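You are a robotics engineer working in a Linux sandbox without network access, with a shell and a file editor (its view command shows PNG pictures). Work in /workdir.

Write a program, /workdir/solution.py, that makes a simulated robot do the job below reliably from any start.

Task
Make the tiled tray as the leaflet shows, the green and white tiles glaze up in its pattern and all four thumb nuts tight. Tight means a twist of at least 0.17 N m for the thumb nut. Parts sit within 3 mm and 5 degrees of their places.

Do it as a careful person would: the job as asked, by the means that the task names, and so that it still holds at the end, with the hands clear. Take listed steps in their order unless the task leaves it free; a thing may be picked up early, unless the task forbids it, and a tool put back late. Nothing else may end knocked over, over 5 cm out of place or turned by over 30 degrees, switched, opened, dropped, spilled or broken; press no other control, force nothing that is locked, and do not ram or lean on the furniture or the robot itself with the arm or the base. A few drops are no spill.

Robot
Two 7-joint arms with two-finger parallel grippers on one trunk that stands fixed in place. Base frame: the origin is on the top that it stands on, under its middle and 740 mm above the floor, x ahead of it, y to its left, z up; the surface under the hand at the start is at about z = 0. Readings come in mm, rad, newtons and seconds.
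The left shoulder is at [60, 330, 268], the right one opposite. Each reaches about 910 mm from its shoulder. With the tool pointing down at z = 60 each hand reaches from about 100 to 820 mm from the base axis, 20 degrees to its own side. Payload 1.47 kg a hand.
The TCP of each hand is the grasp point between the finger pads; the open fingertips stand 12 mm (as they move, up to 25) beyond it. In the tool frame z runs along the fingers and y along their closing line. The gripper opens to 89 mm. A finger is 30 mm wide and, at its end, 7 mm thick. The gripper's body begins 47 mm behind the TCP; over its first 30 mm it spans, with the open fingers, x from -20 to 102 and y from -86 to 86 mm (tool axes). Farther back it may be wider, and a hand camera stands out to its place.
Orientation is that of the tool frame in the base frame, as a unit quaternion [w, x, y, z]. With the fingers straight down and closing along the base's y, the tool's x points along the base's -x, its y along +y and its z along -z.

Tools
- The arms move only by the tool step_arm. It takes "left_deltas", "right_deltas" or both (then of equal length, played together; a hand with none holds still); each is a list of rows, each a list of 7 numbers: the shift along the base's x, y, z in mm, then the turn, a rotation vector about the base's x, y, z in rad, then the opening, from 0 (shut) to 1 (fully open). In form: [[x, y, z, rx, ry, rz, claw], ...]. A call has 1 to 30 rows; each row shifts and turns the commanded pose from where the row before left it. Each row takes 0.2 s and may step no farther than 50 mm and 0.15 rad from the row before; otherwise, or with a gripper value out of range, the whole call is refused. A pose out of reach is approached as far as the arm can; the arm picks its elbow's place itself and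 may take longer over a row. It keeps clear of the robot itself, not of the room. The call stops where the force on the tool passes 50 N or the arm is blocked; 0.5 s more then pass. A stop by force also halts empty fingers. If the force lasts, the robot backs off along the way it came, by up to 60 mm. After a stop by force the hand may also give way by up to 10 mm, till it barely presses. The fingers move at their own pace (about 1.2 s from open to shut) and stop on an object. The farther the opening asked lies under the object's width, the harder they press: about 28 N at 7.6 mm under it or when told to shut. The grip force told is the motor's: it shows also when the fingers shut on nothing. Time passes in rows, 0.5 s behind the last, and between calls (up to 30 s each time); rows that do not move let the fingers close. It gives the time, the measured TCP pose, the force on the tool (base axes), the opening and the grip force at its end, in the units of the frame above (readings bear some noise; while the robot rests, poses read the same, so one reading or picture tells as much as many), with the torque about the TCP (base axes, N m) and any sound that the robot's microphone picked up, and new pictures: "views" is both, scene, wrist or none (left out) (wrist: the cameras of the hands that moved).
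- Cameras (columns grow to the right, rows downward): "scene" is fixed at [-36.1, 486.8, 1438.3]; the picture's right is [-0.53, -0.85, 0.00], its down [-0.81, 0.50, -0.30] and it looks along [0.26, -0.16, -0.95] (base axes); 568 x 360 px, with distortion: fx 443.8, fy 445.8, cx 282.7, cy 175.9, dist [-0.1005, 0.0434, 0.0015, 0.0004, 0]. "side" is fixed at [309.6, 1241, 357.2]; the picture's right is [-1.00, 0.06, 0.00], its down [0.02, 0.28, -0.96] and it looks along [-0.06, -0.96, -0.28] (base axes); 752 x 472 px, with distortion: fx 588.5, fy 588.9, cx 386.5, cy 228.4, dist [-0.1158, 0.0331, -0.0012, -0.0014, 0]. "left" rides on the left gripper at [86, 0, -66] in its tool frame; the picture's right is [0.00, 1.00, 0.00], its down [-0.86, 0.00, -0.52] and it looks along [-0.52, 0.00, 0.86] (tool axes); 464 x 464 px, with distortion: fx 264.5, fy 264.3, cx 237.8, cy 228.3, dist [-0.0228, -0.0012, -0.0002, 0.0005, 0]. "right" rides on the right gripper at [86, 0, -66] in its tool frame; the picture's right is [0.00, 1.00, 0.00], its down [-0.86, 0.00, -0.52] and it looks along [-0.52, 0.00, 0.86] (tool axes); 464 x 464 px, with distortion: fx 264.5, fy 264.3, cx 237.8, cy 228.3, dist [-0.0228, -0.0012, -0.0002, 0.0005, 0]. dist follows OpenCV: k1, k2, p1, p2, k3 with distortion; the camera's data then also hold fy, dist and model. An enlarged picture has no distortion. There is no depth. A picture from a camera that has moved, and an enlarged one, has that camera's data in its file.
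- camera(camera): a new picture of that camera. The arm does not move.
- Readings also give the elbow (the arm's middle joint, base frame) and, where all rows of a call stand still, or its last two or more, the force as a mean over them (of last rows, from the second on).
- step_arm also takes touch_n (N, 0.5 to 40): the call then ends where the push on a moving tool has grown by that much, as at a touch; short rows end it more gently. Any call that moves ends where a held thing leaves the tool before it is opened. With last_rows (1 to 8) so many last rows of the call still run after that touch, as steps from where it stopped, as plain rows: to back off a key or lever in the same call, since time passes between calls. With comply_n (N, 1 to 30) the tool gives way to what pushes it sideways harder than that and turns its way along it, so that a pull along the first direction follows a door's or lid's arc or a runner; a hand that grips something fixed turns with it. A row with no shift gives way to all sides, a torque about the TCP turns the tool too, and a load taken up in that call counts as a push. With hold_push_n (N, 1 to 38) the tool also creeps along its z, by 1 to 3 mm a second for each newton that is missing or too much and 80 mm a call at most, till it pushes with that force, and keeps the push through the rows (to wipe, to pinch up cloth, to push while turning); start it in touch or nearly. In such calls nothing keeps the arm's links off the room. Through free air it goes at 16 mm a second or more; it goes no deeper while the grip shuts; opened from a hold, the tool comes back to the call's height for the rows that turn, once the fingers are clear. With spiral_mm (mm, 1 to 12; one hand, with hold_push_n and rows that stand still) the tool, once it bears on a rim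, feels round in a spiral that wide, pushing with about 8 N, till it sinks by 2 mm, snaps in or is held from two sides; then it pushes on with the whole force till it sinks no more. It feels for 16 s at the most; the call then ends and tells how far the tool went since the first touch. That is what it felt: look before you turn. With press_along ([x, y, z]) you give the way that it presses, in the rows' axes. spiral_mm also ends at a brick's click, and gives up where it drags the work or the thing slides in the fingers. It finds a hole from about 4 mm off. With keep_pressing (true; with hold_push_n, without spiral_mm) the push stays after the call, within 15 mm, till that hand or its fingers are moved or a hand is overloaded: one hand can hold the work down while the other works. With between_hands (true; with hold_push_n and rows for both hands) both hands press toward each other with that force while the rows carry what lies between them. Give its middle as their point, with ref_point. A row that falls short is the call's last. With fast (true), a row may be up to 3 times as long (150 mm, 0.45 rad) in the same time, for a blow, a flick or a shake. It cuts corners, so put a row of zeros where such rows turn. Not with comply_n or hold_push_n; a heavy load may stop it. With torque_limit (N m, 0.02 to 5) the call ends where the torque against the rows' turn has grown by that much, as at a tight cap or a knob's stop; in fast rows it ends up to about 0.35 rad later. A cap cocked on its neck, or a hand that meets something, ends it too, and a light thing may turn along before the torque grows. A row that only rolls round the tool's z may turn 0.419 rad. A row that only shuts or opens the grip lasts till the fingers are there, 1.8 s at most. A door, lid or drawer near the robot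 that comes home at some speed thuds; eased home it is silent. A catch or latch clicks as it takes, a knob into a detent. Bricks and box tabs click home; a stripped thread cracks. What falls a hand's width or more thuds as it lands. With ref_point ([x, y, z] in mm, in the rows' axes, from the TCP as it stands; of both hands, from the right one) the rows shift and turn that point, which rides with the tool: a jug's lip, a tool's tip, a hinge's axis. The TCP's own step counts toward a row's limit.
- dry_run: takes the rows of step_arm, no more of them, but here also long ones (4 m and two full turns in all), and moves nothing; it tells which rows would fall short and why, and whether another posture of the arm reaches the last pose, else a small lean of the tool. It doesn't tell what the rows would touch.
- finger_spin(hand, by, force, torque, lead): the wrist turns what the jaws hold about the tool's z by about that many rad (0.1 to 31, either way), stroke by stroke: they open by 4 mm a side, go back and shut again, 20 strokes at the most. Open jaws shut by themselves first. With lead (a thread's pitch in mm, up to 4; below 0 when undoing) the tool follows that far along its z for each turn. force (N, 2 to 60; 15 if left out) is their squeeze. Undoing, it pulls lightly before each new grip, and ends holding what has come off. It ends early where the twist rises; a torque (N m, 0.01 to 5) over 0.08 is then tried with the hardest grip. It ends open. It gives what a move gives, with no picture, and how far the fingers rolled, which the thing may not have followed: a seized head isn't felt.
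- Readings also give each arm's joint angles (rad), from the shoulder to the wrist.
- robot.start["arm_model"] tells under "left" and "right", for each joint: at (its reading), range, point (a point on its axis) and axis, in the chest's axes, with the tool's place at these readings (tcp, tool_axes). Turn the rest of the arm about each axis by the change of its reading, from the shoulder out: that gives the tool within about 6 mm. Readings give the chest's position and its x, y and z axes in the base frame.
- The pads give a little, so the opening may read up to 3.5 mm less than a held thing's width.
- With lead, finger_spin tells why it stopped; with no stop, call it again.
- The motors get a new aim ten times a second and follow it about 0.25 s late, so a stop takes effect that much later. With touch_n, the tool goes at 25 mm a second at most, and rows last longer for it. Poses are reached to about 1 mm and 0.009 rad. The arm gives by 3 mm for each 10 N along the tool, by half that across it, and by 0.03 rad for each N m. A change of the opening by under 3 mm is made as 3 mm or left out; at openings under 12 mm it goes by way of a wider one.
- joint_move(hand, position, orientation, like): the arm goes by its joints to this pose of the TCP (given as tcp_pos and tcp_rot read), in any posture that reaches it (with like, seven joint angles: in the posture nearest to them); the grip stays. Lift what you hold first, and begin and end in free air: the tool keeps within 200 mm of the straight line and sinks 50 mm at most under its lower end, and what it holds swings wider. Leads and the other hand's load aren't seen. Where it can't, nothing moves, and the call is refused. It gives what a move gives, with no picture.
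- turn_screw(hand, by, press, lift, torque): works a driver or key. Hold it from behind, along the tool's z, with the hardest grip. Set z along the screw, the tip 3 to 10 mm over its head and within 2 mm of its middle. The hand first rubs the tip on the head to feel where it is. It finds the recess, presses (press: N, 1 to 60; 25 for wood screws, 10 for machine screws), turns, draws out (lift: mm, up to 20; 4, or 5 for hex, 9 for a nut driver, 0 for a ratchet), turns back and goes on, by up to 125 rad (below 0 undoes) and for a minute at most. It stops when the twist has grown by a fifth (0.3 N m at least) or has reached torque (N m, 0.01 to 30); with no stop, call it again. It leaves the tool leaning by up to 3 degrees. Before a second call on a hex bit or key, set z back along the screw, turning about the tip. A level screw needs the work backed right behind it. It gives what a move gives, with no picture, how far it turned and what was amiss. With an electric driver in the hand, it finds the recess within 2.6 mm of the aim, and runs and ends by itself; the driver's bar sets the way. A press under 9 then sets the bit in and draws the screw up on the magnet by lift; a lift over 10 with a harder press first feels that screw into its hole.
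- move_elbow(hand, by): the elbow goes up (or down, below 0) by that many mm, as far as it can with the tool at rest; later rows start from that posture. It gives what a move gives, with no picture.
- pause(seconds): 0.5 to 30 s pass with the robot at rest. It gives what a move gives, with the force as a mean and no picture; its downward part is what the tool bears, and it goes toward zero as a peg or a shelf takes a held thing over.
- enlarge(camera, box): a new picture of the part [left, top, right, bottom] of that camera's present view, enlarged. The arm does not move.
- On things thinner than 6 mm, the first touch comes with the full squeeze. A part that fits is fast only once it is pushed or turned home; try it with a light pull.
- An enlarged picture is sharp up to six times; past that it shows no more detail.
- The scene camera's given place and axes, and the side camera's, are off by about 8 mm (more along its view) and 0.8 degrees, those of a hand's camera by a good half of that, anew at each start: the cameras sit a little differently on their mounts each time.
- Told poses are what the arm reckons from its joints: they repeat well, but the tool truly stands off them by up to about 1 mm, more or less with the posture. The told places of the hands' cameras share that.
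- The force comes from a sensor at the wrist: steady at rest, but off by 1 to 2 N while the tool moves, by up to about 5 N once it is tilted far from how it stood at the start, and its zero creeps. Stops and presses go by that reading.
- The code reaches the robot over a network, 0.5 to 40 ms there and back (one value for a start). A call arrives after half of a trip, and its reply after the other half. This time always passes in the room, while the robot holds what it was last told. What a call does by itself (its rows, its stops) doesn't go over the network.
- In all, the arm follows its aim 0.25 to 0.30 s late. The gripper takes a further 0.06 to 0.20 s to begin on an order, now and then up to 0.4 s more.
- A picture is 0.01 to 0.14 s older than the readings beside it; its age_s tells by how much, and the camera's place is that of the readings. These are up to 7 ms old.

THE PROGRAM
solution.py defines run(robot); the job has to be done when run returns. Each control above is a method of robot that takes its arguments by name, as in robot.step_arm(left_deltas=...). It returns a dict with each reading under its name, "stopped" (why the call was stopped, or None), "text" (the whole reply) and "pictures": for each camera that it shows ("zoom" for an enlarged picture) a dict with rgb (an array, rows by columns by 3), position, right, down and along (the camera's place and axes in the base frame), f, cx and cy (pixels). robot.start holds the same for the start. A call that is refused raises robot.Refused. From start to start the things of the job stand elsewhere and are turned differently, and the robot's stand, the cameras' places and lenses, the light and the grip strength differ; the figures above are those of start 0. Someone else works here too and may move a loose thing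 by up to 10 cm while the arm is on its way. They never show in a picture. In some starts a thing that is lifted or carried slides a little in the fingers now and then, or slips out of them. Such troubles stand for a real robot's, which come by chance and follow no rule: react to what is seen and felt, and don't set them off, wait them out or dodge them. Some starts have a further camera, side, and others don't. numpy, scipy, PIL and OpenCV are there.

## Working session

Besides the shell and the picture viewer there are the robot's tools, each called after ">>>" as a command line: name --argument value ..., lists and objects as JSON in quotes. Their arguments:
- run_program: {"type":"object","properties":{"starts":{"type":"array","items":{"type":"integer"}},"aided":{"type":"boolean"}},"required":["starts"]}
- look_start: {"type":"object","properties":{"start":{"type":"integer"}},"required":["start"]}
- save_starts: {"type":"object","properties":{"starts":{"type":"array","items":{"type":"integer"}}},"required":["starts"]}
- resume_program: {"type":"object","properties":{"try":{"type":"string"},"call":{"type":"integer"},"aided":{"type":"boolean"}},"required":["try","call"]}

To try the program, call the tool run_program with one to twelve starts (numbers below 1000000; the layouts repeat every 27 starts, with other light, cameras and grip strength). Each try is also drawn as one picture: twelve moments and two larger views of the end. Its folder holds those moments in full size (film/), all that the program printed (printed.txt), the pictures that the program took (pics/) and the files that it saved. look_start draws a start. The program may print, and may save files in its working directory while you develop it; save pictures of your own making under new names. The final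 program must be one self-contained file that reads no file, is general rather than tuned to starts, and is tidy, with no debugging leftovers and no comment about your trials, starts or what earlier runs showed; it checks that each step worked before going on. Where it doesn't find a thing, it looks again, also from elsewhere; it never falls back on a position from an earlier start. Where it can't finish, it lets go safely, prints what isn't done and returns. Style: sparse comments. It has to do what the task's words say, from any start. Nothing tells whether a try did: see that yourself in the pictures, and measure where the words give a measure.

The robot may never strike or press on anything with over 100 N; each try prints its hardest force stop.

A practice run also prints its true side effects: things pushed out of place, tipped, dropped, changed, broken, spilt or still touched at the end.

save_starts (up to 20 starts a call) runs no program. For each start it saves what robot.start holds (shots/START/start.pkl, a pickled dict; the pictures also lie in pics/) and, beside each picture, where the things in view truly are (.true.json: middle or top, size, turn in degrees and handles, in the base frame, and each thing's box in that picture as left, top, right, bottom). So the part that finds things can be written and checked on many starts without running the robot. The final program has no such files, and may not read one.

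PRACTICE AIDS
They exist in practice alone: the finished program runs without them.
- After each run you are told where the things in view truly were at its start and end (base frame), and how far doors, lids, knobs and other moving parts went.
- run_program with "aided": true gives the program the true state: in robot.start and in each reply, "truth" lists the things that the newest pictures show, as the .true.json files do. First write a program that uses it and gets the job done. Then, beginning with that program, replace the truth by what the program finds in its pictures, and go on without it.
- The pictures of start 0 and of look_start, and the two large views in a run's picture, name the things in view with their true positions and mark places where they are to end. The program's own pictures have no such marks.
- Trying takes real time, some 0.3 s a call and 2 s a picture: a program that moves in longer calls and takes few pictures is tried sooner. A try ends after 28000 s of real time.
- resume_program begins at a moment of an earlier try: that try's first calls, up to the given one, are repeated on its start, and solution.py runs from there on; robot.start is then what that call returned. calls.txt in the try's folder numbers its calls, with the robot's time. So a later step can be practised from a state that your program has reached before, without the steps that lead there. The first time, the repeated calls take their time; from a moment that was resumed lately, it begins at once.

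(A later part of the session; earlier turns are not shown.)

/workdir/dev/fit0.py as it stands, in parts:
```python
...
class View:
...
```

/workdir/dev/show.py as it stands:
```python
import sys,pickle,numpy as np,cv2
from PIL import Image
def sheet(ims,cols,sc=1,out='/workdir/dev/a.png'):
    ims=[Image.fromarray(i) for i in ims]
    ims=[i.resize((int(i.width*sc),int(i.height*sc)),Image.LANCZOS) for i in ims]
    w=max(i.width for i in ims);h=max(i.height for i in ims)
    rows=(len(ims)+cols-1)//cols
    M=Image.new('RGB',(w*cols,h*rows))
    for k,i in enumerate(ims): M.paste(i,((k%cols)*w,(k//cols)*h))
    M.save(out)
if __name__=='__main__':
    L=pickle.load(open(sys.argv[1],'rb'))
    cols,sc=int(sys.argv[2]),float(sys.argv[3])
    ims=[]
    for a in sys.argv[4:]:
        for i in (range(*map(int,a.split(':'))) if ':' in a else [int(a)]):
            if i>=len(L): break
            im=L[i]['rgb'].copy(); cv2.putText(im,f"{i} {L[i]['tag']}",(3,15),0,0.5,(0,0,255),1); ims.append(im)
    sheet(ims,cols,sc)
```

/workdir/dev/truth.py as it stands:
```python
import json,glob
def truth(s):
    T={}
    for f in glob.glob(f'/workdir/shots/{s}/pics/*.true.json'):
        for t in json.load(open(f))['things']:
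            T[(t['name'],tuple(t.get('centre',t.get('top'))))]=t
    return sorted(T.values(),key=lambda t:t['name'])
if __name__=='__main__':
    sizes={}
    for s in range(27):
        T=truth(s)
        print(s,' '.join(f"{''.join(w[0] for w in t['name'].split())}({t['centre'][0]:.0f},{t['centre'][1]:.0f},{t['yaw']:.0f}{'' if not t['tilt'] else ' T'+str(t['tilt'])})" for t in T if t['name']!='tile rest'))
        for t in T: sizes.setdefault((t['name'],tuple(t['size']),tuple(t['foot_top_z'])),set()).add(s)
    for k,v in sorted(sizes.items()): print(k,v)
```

```bash
cd /workdir; cat $(ls -d runs/* | tail -1)/printed.txt | cut -c1-700 | grep -v '^left_\|^chest\|^right_\|^go \|^jm\|^grip [0368]\|^over' | sed 's/the force on the tool changed by as much as was asked.*/touch/' | head -60
```

```text
grip 18 7.3 [356.8, -133.8, 79.5] [ 357.2 -133.6   80. ] 18.1 0.1 [-0.1, -0.2, 0.1] [0.03, -0.01, 0.0] []
STOP stopped in row 17 (right hand): touch
board top 12.2 [357.6, -133.8, 35.3] [ 357.2 -133.6   35.3] 17.8 0.2 [-0.3, 0.0, 0.8] [0.01, -0.03, 0.0] []
STOP stopped in row 11 (right hand): touch
table 19.6 [373.4, -284.3, 25.4] [ 373.6 -284.    25.4] 18.1 0.0 [0.2, 0.0, 0.4] [0.0, 0.02, 0.0] []
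thick 9.899999999999999
lifted 38.7 [240.6, -477.9, 77.0] [ 240.6 -478.    76.4] 18.1 23.4 [-0.2, -0.2, 0.0] [0.02, -0.02, -0.01] []
STOP stopped in row 29 (right hand): touch
down 51.5 [435.1, -88.7, 41.6] [434.8 -88.8  41.6] 18.1 23.1 [-0.2, -0.6, -0.2] [0.12, -0.04, -0.01] []
REFUSED it found no way there; nothing moved
lifted 65.8 [250.0, 550.1, 196.1] [ 198.1 -377.    76.4] 7.8 0.0 [0.0, -0.3, 0.2] [0.06, 0.0, 0.0] []
down 75.5 [331.6, 748.8, 158.1] [ 279.6 -178.4   39.4] 7.8 0.1 [-0.1, -0.4, 0.5] [0.08, -0.01, 0.0] []
grip 40 87.2 [427.6, 162.3, 37.3] [428.  162.   37.3] 49.2 19.4 [0.1, -0.2, 0.4] [0.06, 0.02, 0.0] []
lifted 88.2 [427.8, 161.9, 72.8] [428.  162.   72.3] 49.2 19.8 [0.6, -0.6, 0.1] [0.1, 0.05, -0.01] []
STOP stopped in row 17 (left hand): touch
down 96.4 [388.2, -152.2, 35.5] [ 388.  -152.3   35.5] 49.2 20.1 [-0.2, -0.2, 0.8] [0.06, -0.03, 0.0] []
grip 55 97.6 [388.2, -152.2, 35.5] [ 388.  -152.3   35.5] 55.1 0.1 [0.1, -0.4, 0.7] [0.08, 0.01, -0.01] []
grip 40 107.7 [210.7, 244.8, 37.5] [209.  245.6  37.3] 49.2 18.4 [0.0, -0.7, 0.8] [0.09, -0.02, -0.01] []
lifted 108.7 [208.5, 245.4, 73.3] [209.  245.6  72.3] 49.2 18.6 [-0.1, -0.6, -0.3] [0.11, -0.01, 0.0] []
STOP stopped in row 18 (left hand): touch
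down 117.7 [306.9, -120.0, 35.5] [ 306.9 -119.7   35.5] 49.2 18.9 [0.2, -0.7, 1.0] [0.13, 0.05, 0.01] []
grip 55 118.7 [307.0, -120.0, 35.5] [ 306.9 -119.7   35.5] 55.5 0.1 [0.2, -0.5, 0.6] [0.1, 0.01, 0.01] []
grip 40 130.1 [283.9, 86.2, 37.9] [283.9  86.1  37.3] 49.2 23.0 [-0.8, 0.5, 3.3] [0.07, 0.0, -0.03] []
lifted 131.1 [283.8, 85.9, 72.2] [283.9  86.1  72.3] 49.2 22.6 [0.4, -0.7, -0.2] [0.11, 0.0, -0.01] []
STOP stopped in row 17 (left hand): touch
down 139.8 [340.2, -280.2, 35.8] [ 340.6 -279.8   35.8] 49.2 22.5 [0.0, -0.5, 1.0] [0.08, -0.03, -0.01] []
grip 55 140.8 [340.1, -280.2, 35.7] [ 340.6 -279.8   35.8] 55.1 0.1 [0.0, -0.5, 0.8] [0.1, 0.01, 0.0] []
pushed 153.6 [332.9, -250.2, 37.0] [ 333.4 -250.6   37.2] 0.0 18.1 [0.1, -0.6, 0.6] [0.1, 0.01, -0.01] []
grip 40 166.3 [190.9, 161.8, 37.5] [191.1 161.9  37.3] 48.8 20.0 [-0.3, -0.5, 1.1] [0.12, 0.0, 0.0] []
lifted 167.3 [190.7, 162.3, 72.4] [191.1 161.9  72.3] 48.8 20.1 [0.0, -0.4, -0.5] [0.08, 0.03, -0.02] []
STOP stopped in row 18 (left hand): touch
down 175.1 [374.0, 12.1, 35.8] [373.8  12.6  35.8] 48.8 20.5 [-0.1, -0.3, 1.1] [0.03, -0.01, 0.0] []
grip 55 176.1 [374.0, 12.1, 35.7] [373.8  12.6  35.8] 55.1 0.0 [-0.1, -0.5, 0.7] [0.09, -0.01, 0.0] []
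pushed 188.9 [380.9, -17.5, 36.6] [381.  -16.6  37.2] 0.0 18.8 [-0.2, -0.2, 0.9] [0.1, 0.0, 0.0] []
grip 40 200.6 [430.8, 79.6, 37.4] [431.   80.   37.3] 48.8 18.9 [-0.4, -0.7, 1.0] [0.12, -0.04, 0.0] []
lifted 201.7 [430.2, 80.5, 72.4] [431.   80.   72.3] 48.8 18.2 [-0.1, -0.7, 0.0] [0.11, -0.01, -0.01] []
STOP stopped in row 18 (left hand): touch
down 210.0 [403.2, -213.3, 35.4] [ 403.1 -213.5   35.4] 48.8 18.2 [0.1, -1.1, 1.4] [0.15, 0.0, 0.0] []
grip 55 211.1 [403.2, -213.2, 35.3] [ 403.1 -213.5   35.4] 55.5 0.0 [0.0, -0.6, 1.0] [0.1, -0.01, -0.01] []
pushed 219.8 [408.8, -231.7, 36.6] [ 407.7 -232.4   37.2] 0.0 18.3 [0.2, -0.8, 0.8] [0.08, -0.02, -0.01] []
grip 40 232.5 [424.9, 244.1, 36.8] [425.  244.   37.3] 49.2 19.1 [0.0, -0.6, 1.2] [0.13, -0.04, -0.02] []
STOP stopped in row 2 (left hand): the held thing left the tool; the commanded pose is now the measured one
lifted 233.7 [425.1, 244.1, 72.3] [425.  244.   72.3] 40.0 0.0 [-0.1, -0.8, 0.9] [0.13, -0.01, -0.01] []
STOP stopped in row 18 (left hand): touch
down 242.1 [311.3, -53.7, 34.3] [311.3 -53.7  34.3] 40.0 0.0 [0.1, -0.8, 1.4] [0.13, 0.0, -0.01] []
grip 55 243.4 [311.3, -53.7, 34.2] [311.3 -53.7  34.3] 54.8 0.0 [-0.1, -0.7, 0.8] [0.1, -0.01, -0.01] []
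pushed 252.5 [306.1, -34.9, 37.1] [306.7 -34.8  37.2] 0.0 18.0 [-0.1, -0.8, 0.6] [0.12, -0.03, 0.0] []
lifted 273.9 [514.3, -534.1, 81.4] [ 514.  -534.    81.4] 7.0 0.2 [-0.6, -0.2, 0.2] [0.04, -0.08, -0.01] []
down 284.5 [330.6, -25.5, 45.7] [330.7 -25.8  44.4] 7.0 0.0 [-0.1, -0.2, 0.2] [0.05, -0.01, -0.01] []
lifted 295.8 [390.9, -636.9, 81.5] [ 391.  -637.    81.4] 18.1 20.3 [-0.6, -0.3, -0.5] [0.06, -0.08, -0.01] []
STOP stopped in row 21 (right hand): touch
down 306.0 [383.6, -241.4, 46.3] [ 383.7 -241.4   46.3] 18.1 20.1 [-0.4, -0.2, 0.8] [0.05, -0.03, -0.01] []
grip 40 310.2 [383.6, -241.4, 150.4] [ 383.7 -241.4  150. ] 40.0 0.1 [-0.4, -0.5, 0.1] [0.08, -0.06, -0.02] []
grip 12 317.4 [422.3, -344.8, 28.2] [ 423.  -345.    28.4] 21.1 19.5 [-0.8, -0.2, 0.6] [0.06, -0.08, -0.02] []
STOP stopped in row 17 (right hand): touch
down 326.8 [300.3, -262.0, 64.0] [ 300.2 -261.9   64. ] 21.1 19.3 [-0.4, 0.2, -1.0] [0.01, -0.01, -0.02] []
spin 389.0 [300.0, -262.6, 61.2] [ 300.2 -261.9   64. ] 32.6 0.1 [-0.4, -0.4, 0.1] [0.08, -0.05, -0.02] []
{'stopped': None, 'clock': 389.0, 'right_tcp_pos': [300.0, -262.6, 61.2], 'right_tcp_rot': [-0.001, -0.13, 0.992, 0.005], 'right_contact_force': [-0.4, -0.4, 0.1], 'right_mean force': [-0.38, -0.55, -0.57], 'right_torque': [0.08, -0.05, -0.02], 'right_opening': 32.6, 'right_grasp_force': 0.1, 'right_joint angles': [-0.272, -0.511, 0.686, 2.985, 0.562, 0.646, 2.763], 'right_elbow': [-35.2, -269.1, 543.1], 'fingers rolled': 18.85, 'strokes': 7, 'pictures': {}}
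spin 448.3 [299.1, -263.0, 58.0] [ 300.2 -261.9   64. ] 32.6 0.0 [-0.3, -0.1, 0.5] [0.03, -0.04, -0.02] []
{'stopped': None, 'clock': 448.3, 'right_tcp_pos': [299.1, -263.0, 58.0], 'right_tcp_rot': [0.002, -0.127, 0.992, 0.005], 'right_contact_force': [-0.3, -0.1, 0.5], 'right_mean force': [-0.3, -0.25, -0.18], 'right_torque': [0.03, -0.04, -0.02], 'right_opening': 32.6, 'right_grasp_force': 0.0, 'right_joint angles': [-0.297, -0.517, 0.728, 2.991, 0.604, 0.632, 2.744], 'right_elbow': [-35.0, -263.8, 541.9], 'fingers rolled': 15.708, 'strokes': 6, 'pictures': {}}
```

```bash
cd /workdir; python3 - <<'E'
import pickle
L=pickle.load(open('runs/008_start13/log.pkl','rb'))
print(' '.join(f"{i}:{p['tag']}" for i,p in enumerate(L)))
E
python3 dev/show.py runs/008_start13/log.pkl 4 0.8 0 1 4 5 6 7 16 17 18 31 32 35
```

```text
0:side 1:sidez 2:pre 3:held 4:lifted 5:over 6:seated 7:after 8:pre 9:held 10:lifted 11:over 12:seated 13:after 14:pre 15:held 16:lifted 17:over 18:seated 19:after 20:pre 21:held 22:lifted 23:over 24:seated 25:after 26:pre 27:held 28:lifted 29:over 30:seated 31:after 32:prepush 33:pushed 34:after 35:pre 36:held 37:lifted 38:over 39:seated 40:after 41:prepush 42:pushed 43:after 44:pre 45:held 46:lifted 47:over 48:seated 49:after 50:prepush 51:pushed 52:after 53:pre 54:held 55:lifted 56:over 57:seated 58:after 59:prepush 60:pushed 61:after 62:tiles 63:pre 64:held 65:lifted 66:over 67:seated 68:after 69:pre 70:held 71:lifted 72:over 73:seated 74:after 75:pre 76:held 77:lifted 78:over 79:overz 80:on 81:spun 82:spun 83:spun 84:after
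```

View /workdir/dev/a.png

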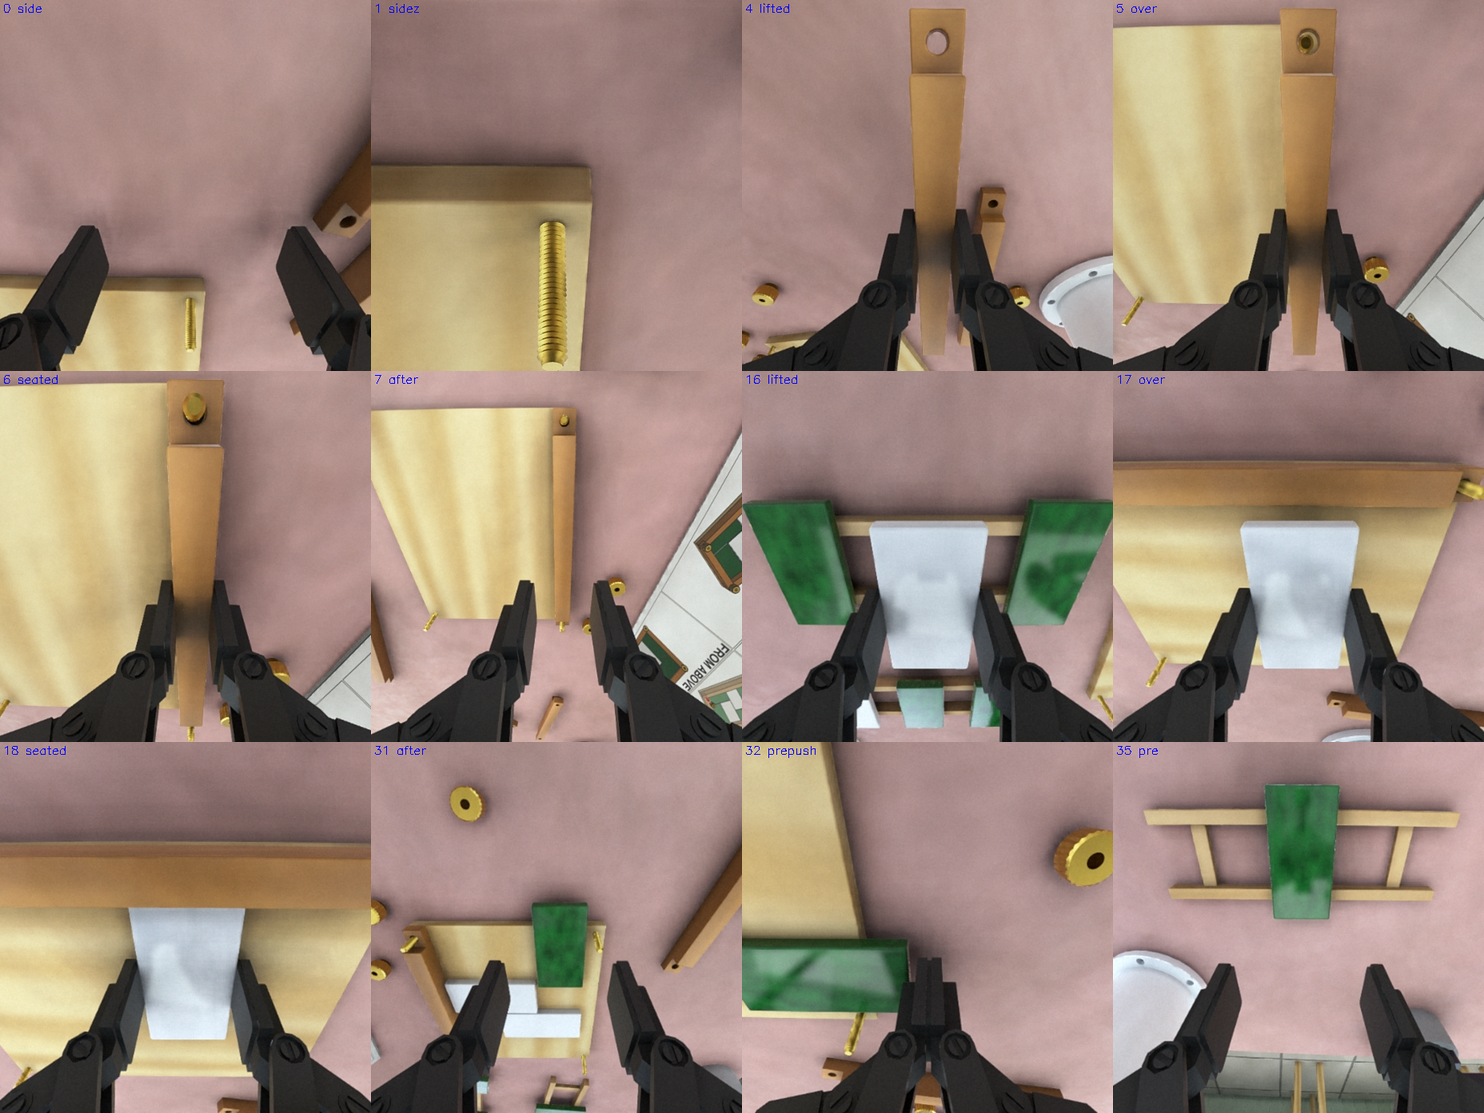

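```bash
cd /workdir; python3 dev/show.py runs/008_start13/log.pkl 4 0.8 28 29 55 62 71 72 73 77 78 79 80 84
```

```text
(no output)
```

View /workdir/dev/a.png

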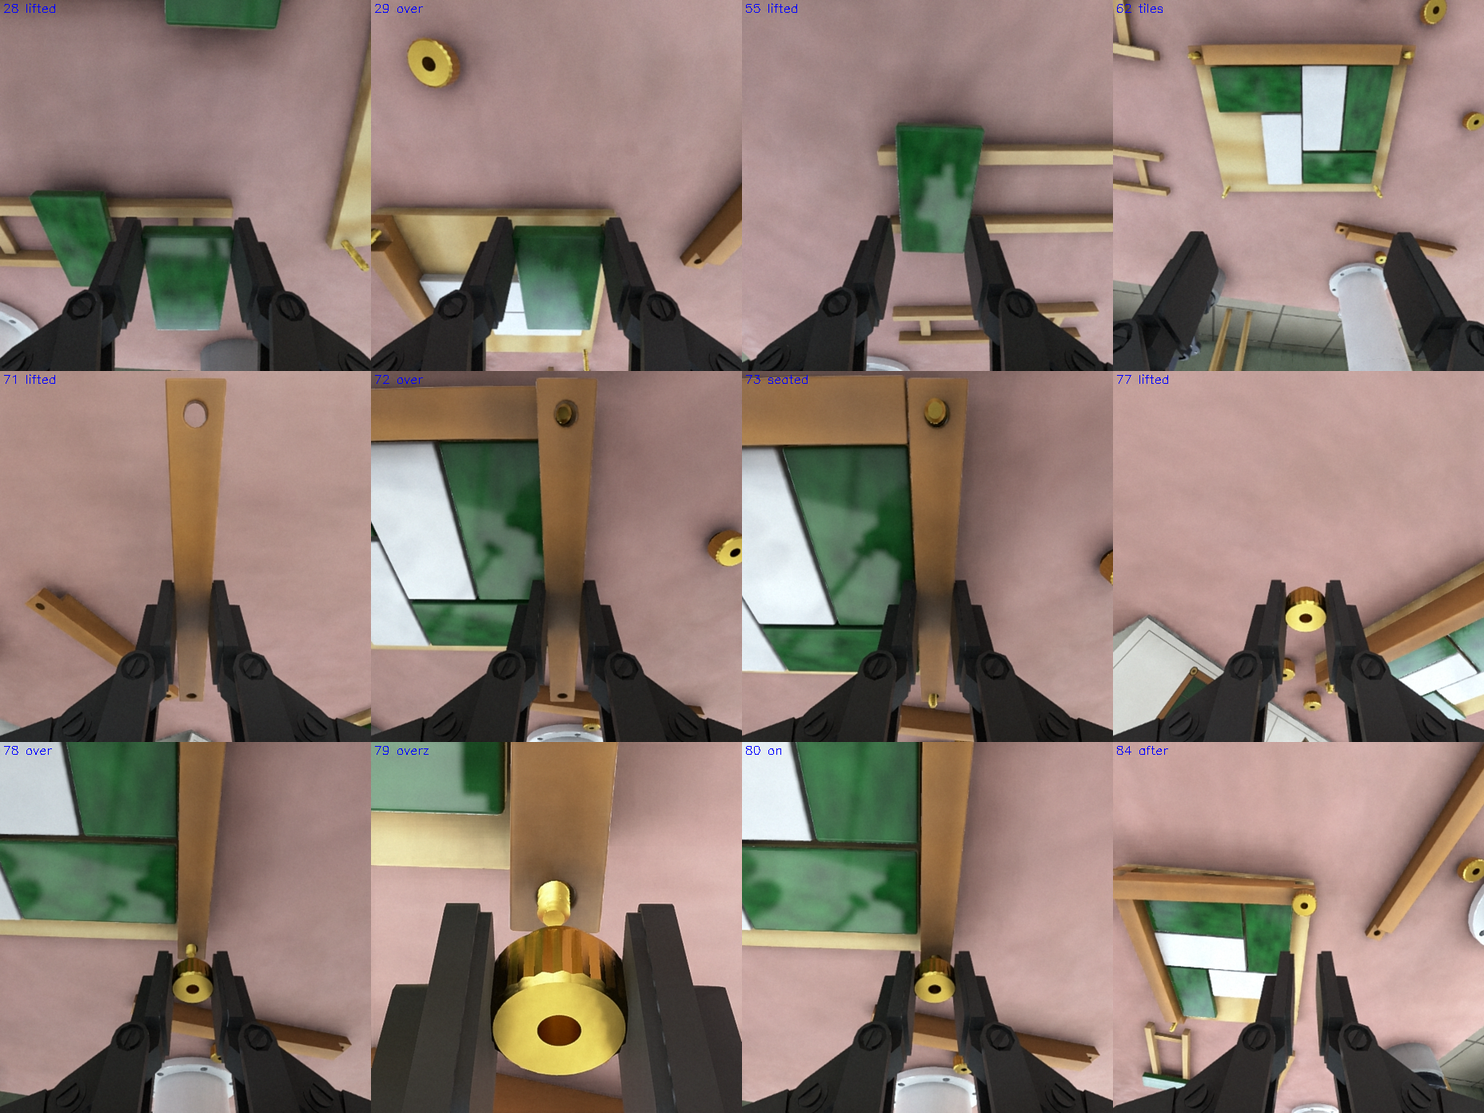

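```bash
cd /workdir/dev; cat > col.py <<'E'
from fit0 import *
from truth import truth
import collections
F=collections.defaultdict(list);TB=collections.defaultdict(list)
def feats(rgb):
    L=np.log(cv2.GaussianBlur(rgb.astype(np.float32),(0,0),.7)+8)
    return np.dstack([L[...,0]-L[...,1],L[...,1]-L[...,2],L[...,1]])
def table(f):
    g=f.reshape(-1,3);g=g[(g[:,0]>.08)&(g[:,0]<.45)&(g[:,1]>-.2)&(g[:,1]<.2)&(g[:,2]>4.2)&(g[:,0]-g[:,1]>.05)]
    return np.median(g,0),len(g)/f[...,0].size
for s in range(27):
    d=pickle.load(open(f'../shots/{s}/start.pkl','rb'))
    import json
    for c in('left','right','scene'):
        v=View(d['pictures'][c]);f=feats(v.rgb);t,fr=table(f);TB[c].append(np.r_[t,fr])
        for th in json.load(open(f'../shots/{s}/pics/000_{c}.true.json'))['things']:
            n=th['name'].split()[-1] if 'tile'!=th['name'].split()[-1] else th['name']
            if n in('leaflet','rest'):continue
            l,tp,r,b=th['box'];x,y=(l+r)//2,(tp+b)//2
            if min(l,tp)<2 or r>v.rgb.shape[1]-3 or b>v.rgb.shape[0]-3: continue
            k=8 if n=='board' else 2 if 'tile' in n else 0
            if n=='nut':
                q=f[tp:b+1,l:r+1].reshape(-1,3);q=q[np.argsort(-q[:,1])[:len(q)//3]]
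            else: q=f[y-k:y+k+1,x-k:x+k+1].reshape(-1,3)
            F[n,c=='scene'].append(q-t)
for c in TB: print(c,np.percentile(TB[c],[0,10,50,90,100],axis=0).T)
for k in sorted(F): print(k,*np.percentile(np.vstack(F[k]),[3,20,50,80,97],axis=0).T.round(2))
L=pickle.load(open('../runs/008_start13/log.pkl','rb'))
for h in('left','right'): print(h,np.percentile([np.r_[table(feats(p['rgb']))] for p in L if p['hand']==h],[0,10,50,90,100],axis=0).T)
ims=[]
for s in range(27):
    d=pickle.load(open(f'../shots/{s}/start.pkl','rb'));ims.append(d['pictures']['left' if s%2 else 'right']['rgb'][:380])
sheet(ims[:24],6,.62)
E
python3 col.py
```

```text
Traceback (most recent call last):
  File "/workdir/dev/col.py", line 19, in <module>
    l,tp,r,b=th['box'];x,y=(l+r)//2,(tp+b)//2
             ~~^^^^^^^
KeyError: 'box'
```

View /workdir/dev/a.png

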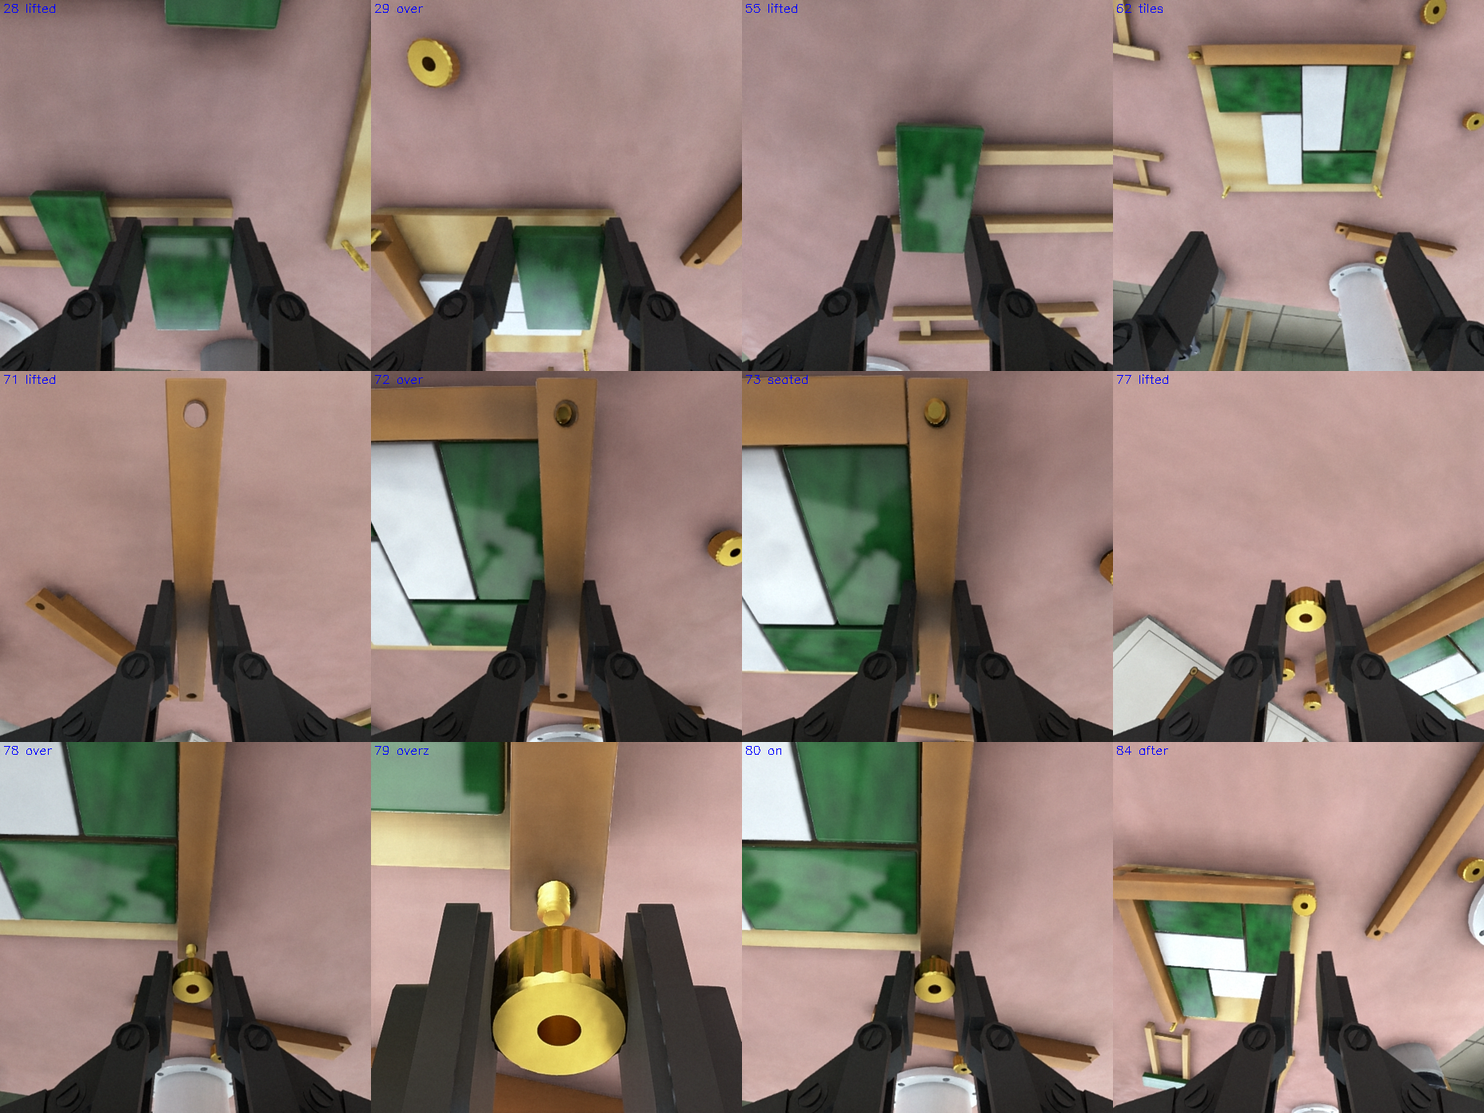

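```bash
cd /workdir/dev; sed -i "s/if n in('leaflet','rest'):continue/if n in('leaflet','rest') or 'box' not in th:continue/" col.py; python3 col.py
```

```text
left [[ 0.168  0.186  0.216  0.26   0.315]
 [-0.06  -0.014  0.014  0.059  0.083]
 [ 4.83   4.904  5.024  5.192  5.331]
 [ 0.348  0.37   0.447  0.605  0.669]]
right [[ 0.198  0.206  0.237  0.266  0.272]
 [-0.024  0.005  0.033  0.063  0.087]
 [ 4.816  4.896  4.99   5.109  5.204]
 [ 0.327  0.376  0.47   0.519  0.535]]
scene [[ 0.158  0.209  0.244  0.266  0.329]
 [-0.017 -0.016  0.035  0.072  0.076]
 [ 4.689  4.759  4.865  4.939  5.119]
 [ 0.247  0.268  0.328  0.416  0.565]]
('board', False) [-0.12 -0.11 -0.1  -0.07 -0.05] [0.25 0.26 0.27 0.31 0.37] [0.17 0.23 0.3  0.34 0.35]
('board', True) [-0.24 -0.11 -0.09 -0.07 -0.05] [-0.04  0.26  0.3   0.34  0.37] [0.15 0.21 0.27 0.33 0.52]
('green tile', False) [-1.09 -1.   -0.89 -0.7  -0.55] [0.12 0.32 0.52 0.59 0.66] [-0.64 -0.55 -0.46 -0.31 -0.15]
('green tile', True) [-1.12 -1.05 -0.92 -0.67 -0.41] [0.06 0.27 0.5  0.59 0.65] [-0.57 -0.48 -0.39 -0.28 -0.07]
('nut', False) [-0.14 -0.04 -0.03  0.01  0.19] [0.58 0.68 0.73 0.78 1.04] [-1.02 -0.36 -0.13  0.01  0.39]
('nut', True) [-0.07 -0.03 -0.01  0.01  0.07] [0.38 0.46 0.55 0.66 0.88] [-0.63 -0.34 -0.22 -0.08  0.22]
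('rail', False) [0.05 0.09 0.11 0.12 0.14] [0.27 0.38 0.44 0.47 0.49] [-0.45 -0.27 -0.22 -0.14 -0.07]
('rail', True) [-0.2   0.08  0.1   0.12  0.14] [0.02 0.35 0.42 0.45 0.47] [-0.4  -0.29 -0.23 -0.16  0.  ]
('white tile', False) [-0.25 -0.24 -0.23 -0.21 -0.17] [-0.07 -0.05 -0.04 -0.02  0.02] [0.21 0.33 0.42 0.5  0.54]
('white tile', True) [-0.26 -0.26 -0.25 -0.24 -0.2 ] [-0.08 -0.07 -0.06 -0.05  0.01] [0.43 0.51 0.54 0.57 0.61]
left [[ 0.163  0.165  0.175  0.183  0.204]
 [-0.007 -0.002  0.008  0.012  0.014]
 [ 4.816  4.897  5.009  5.132  5.172]
 [ 0.018  0.266  0.505  0.653  0.734]]
right [[0.178 0.184 0.194 0.204 0.205]
 [0.024 0.029 0.033 0.041 0.049]
 [4.87  4.958 5.036 5.119 5.189]
 [0.323 0.386 0.607 0.749 0.773]]
```

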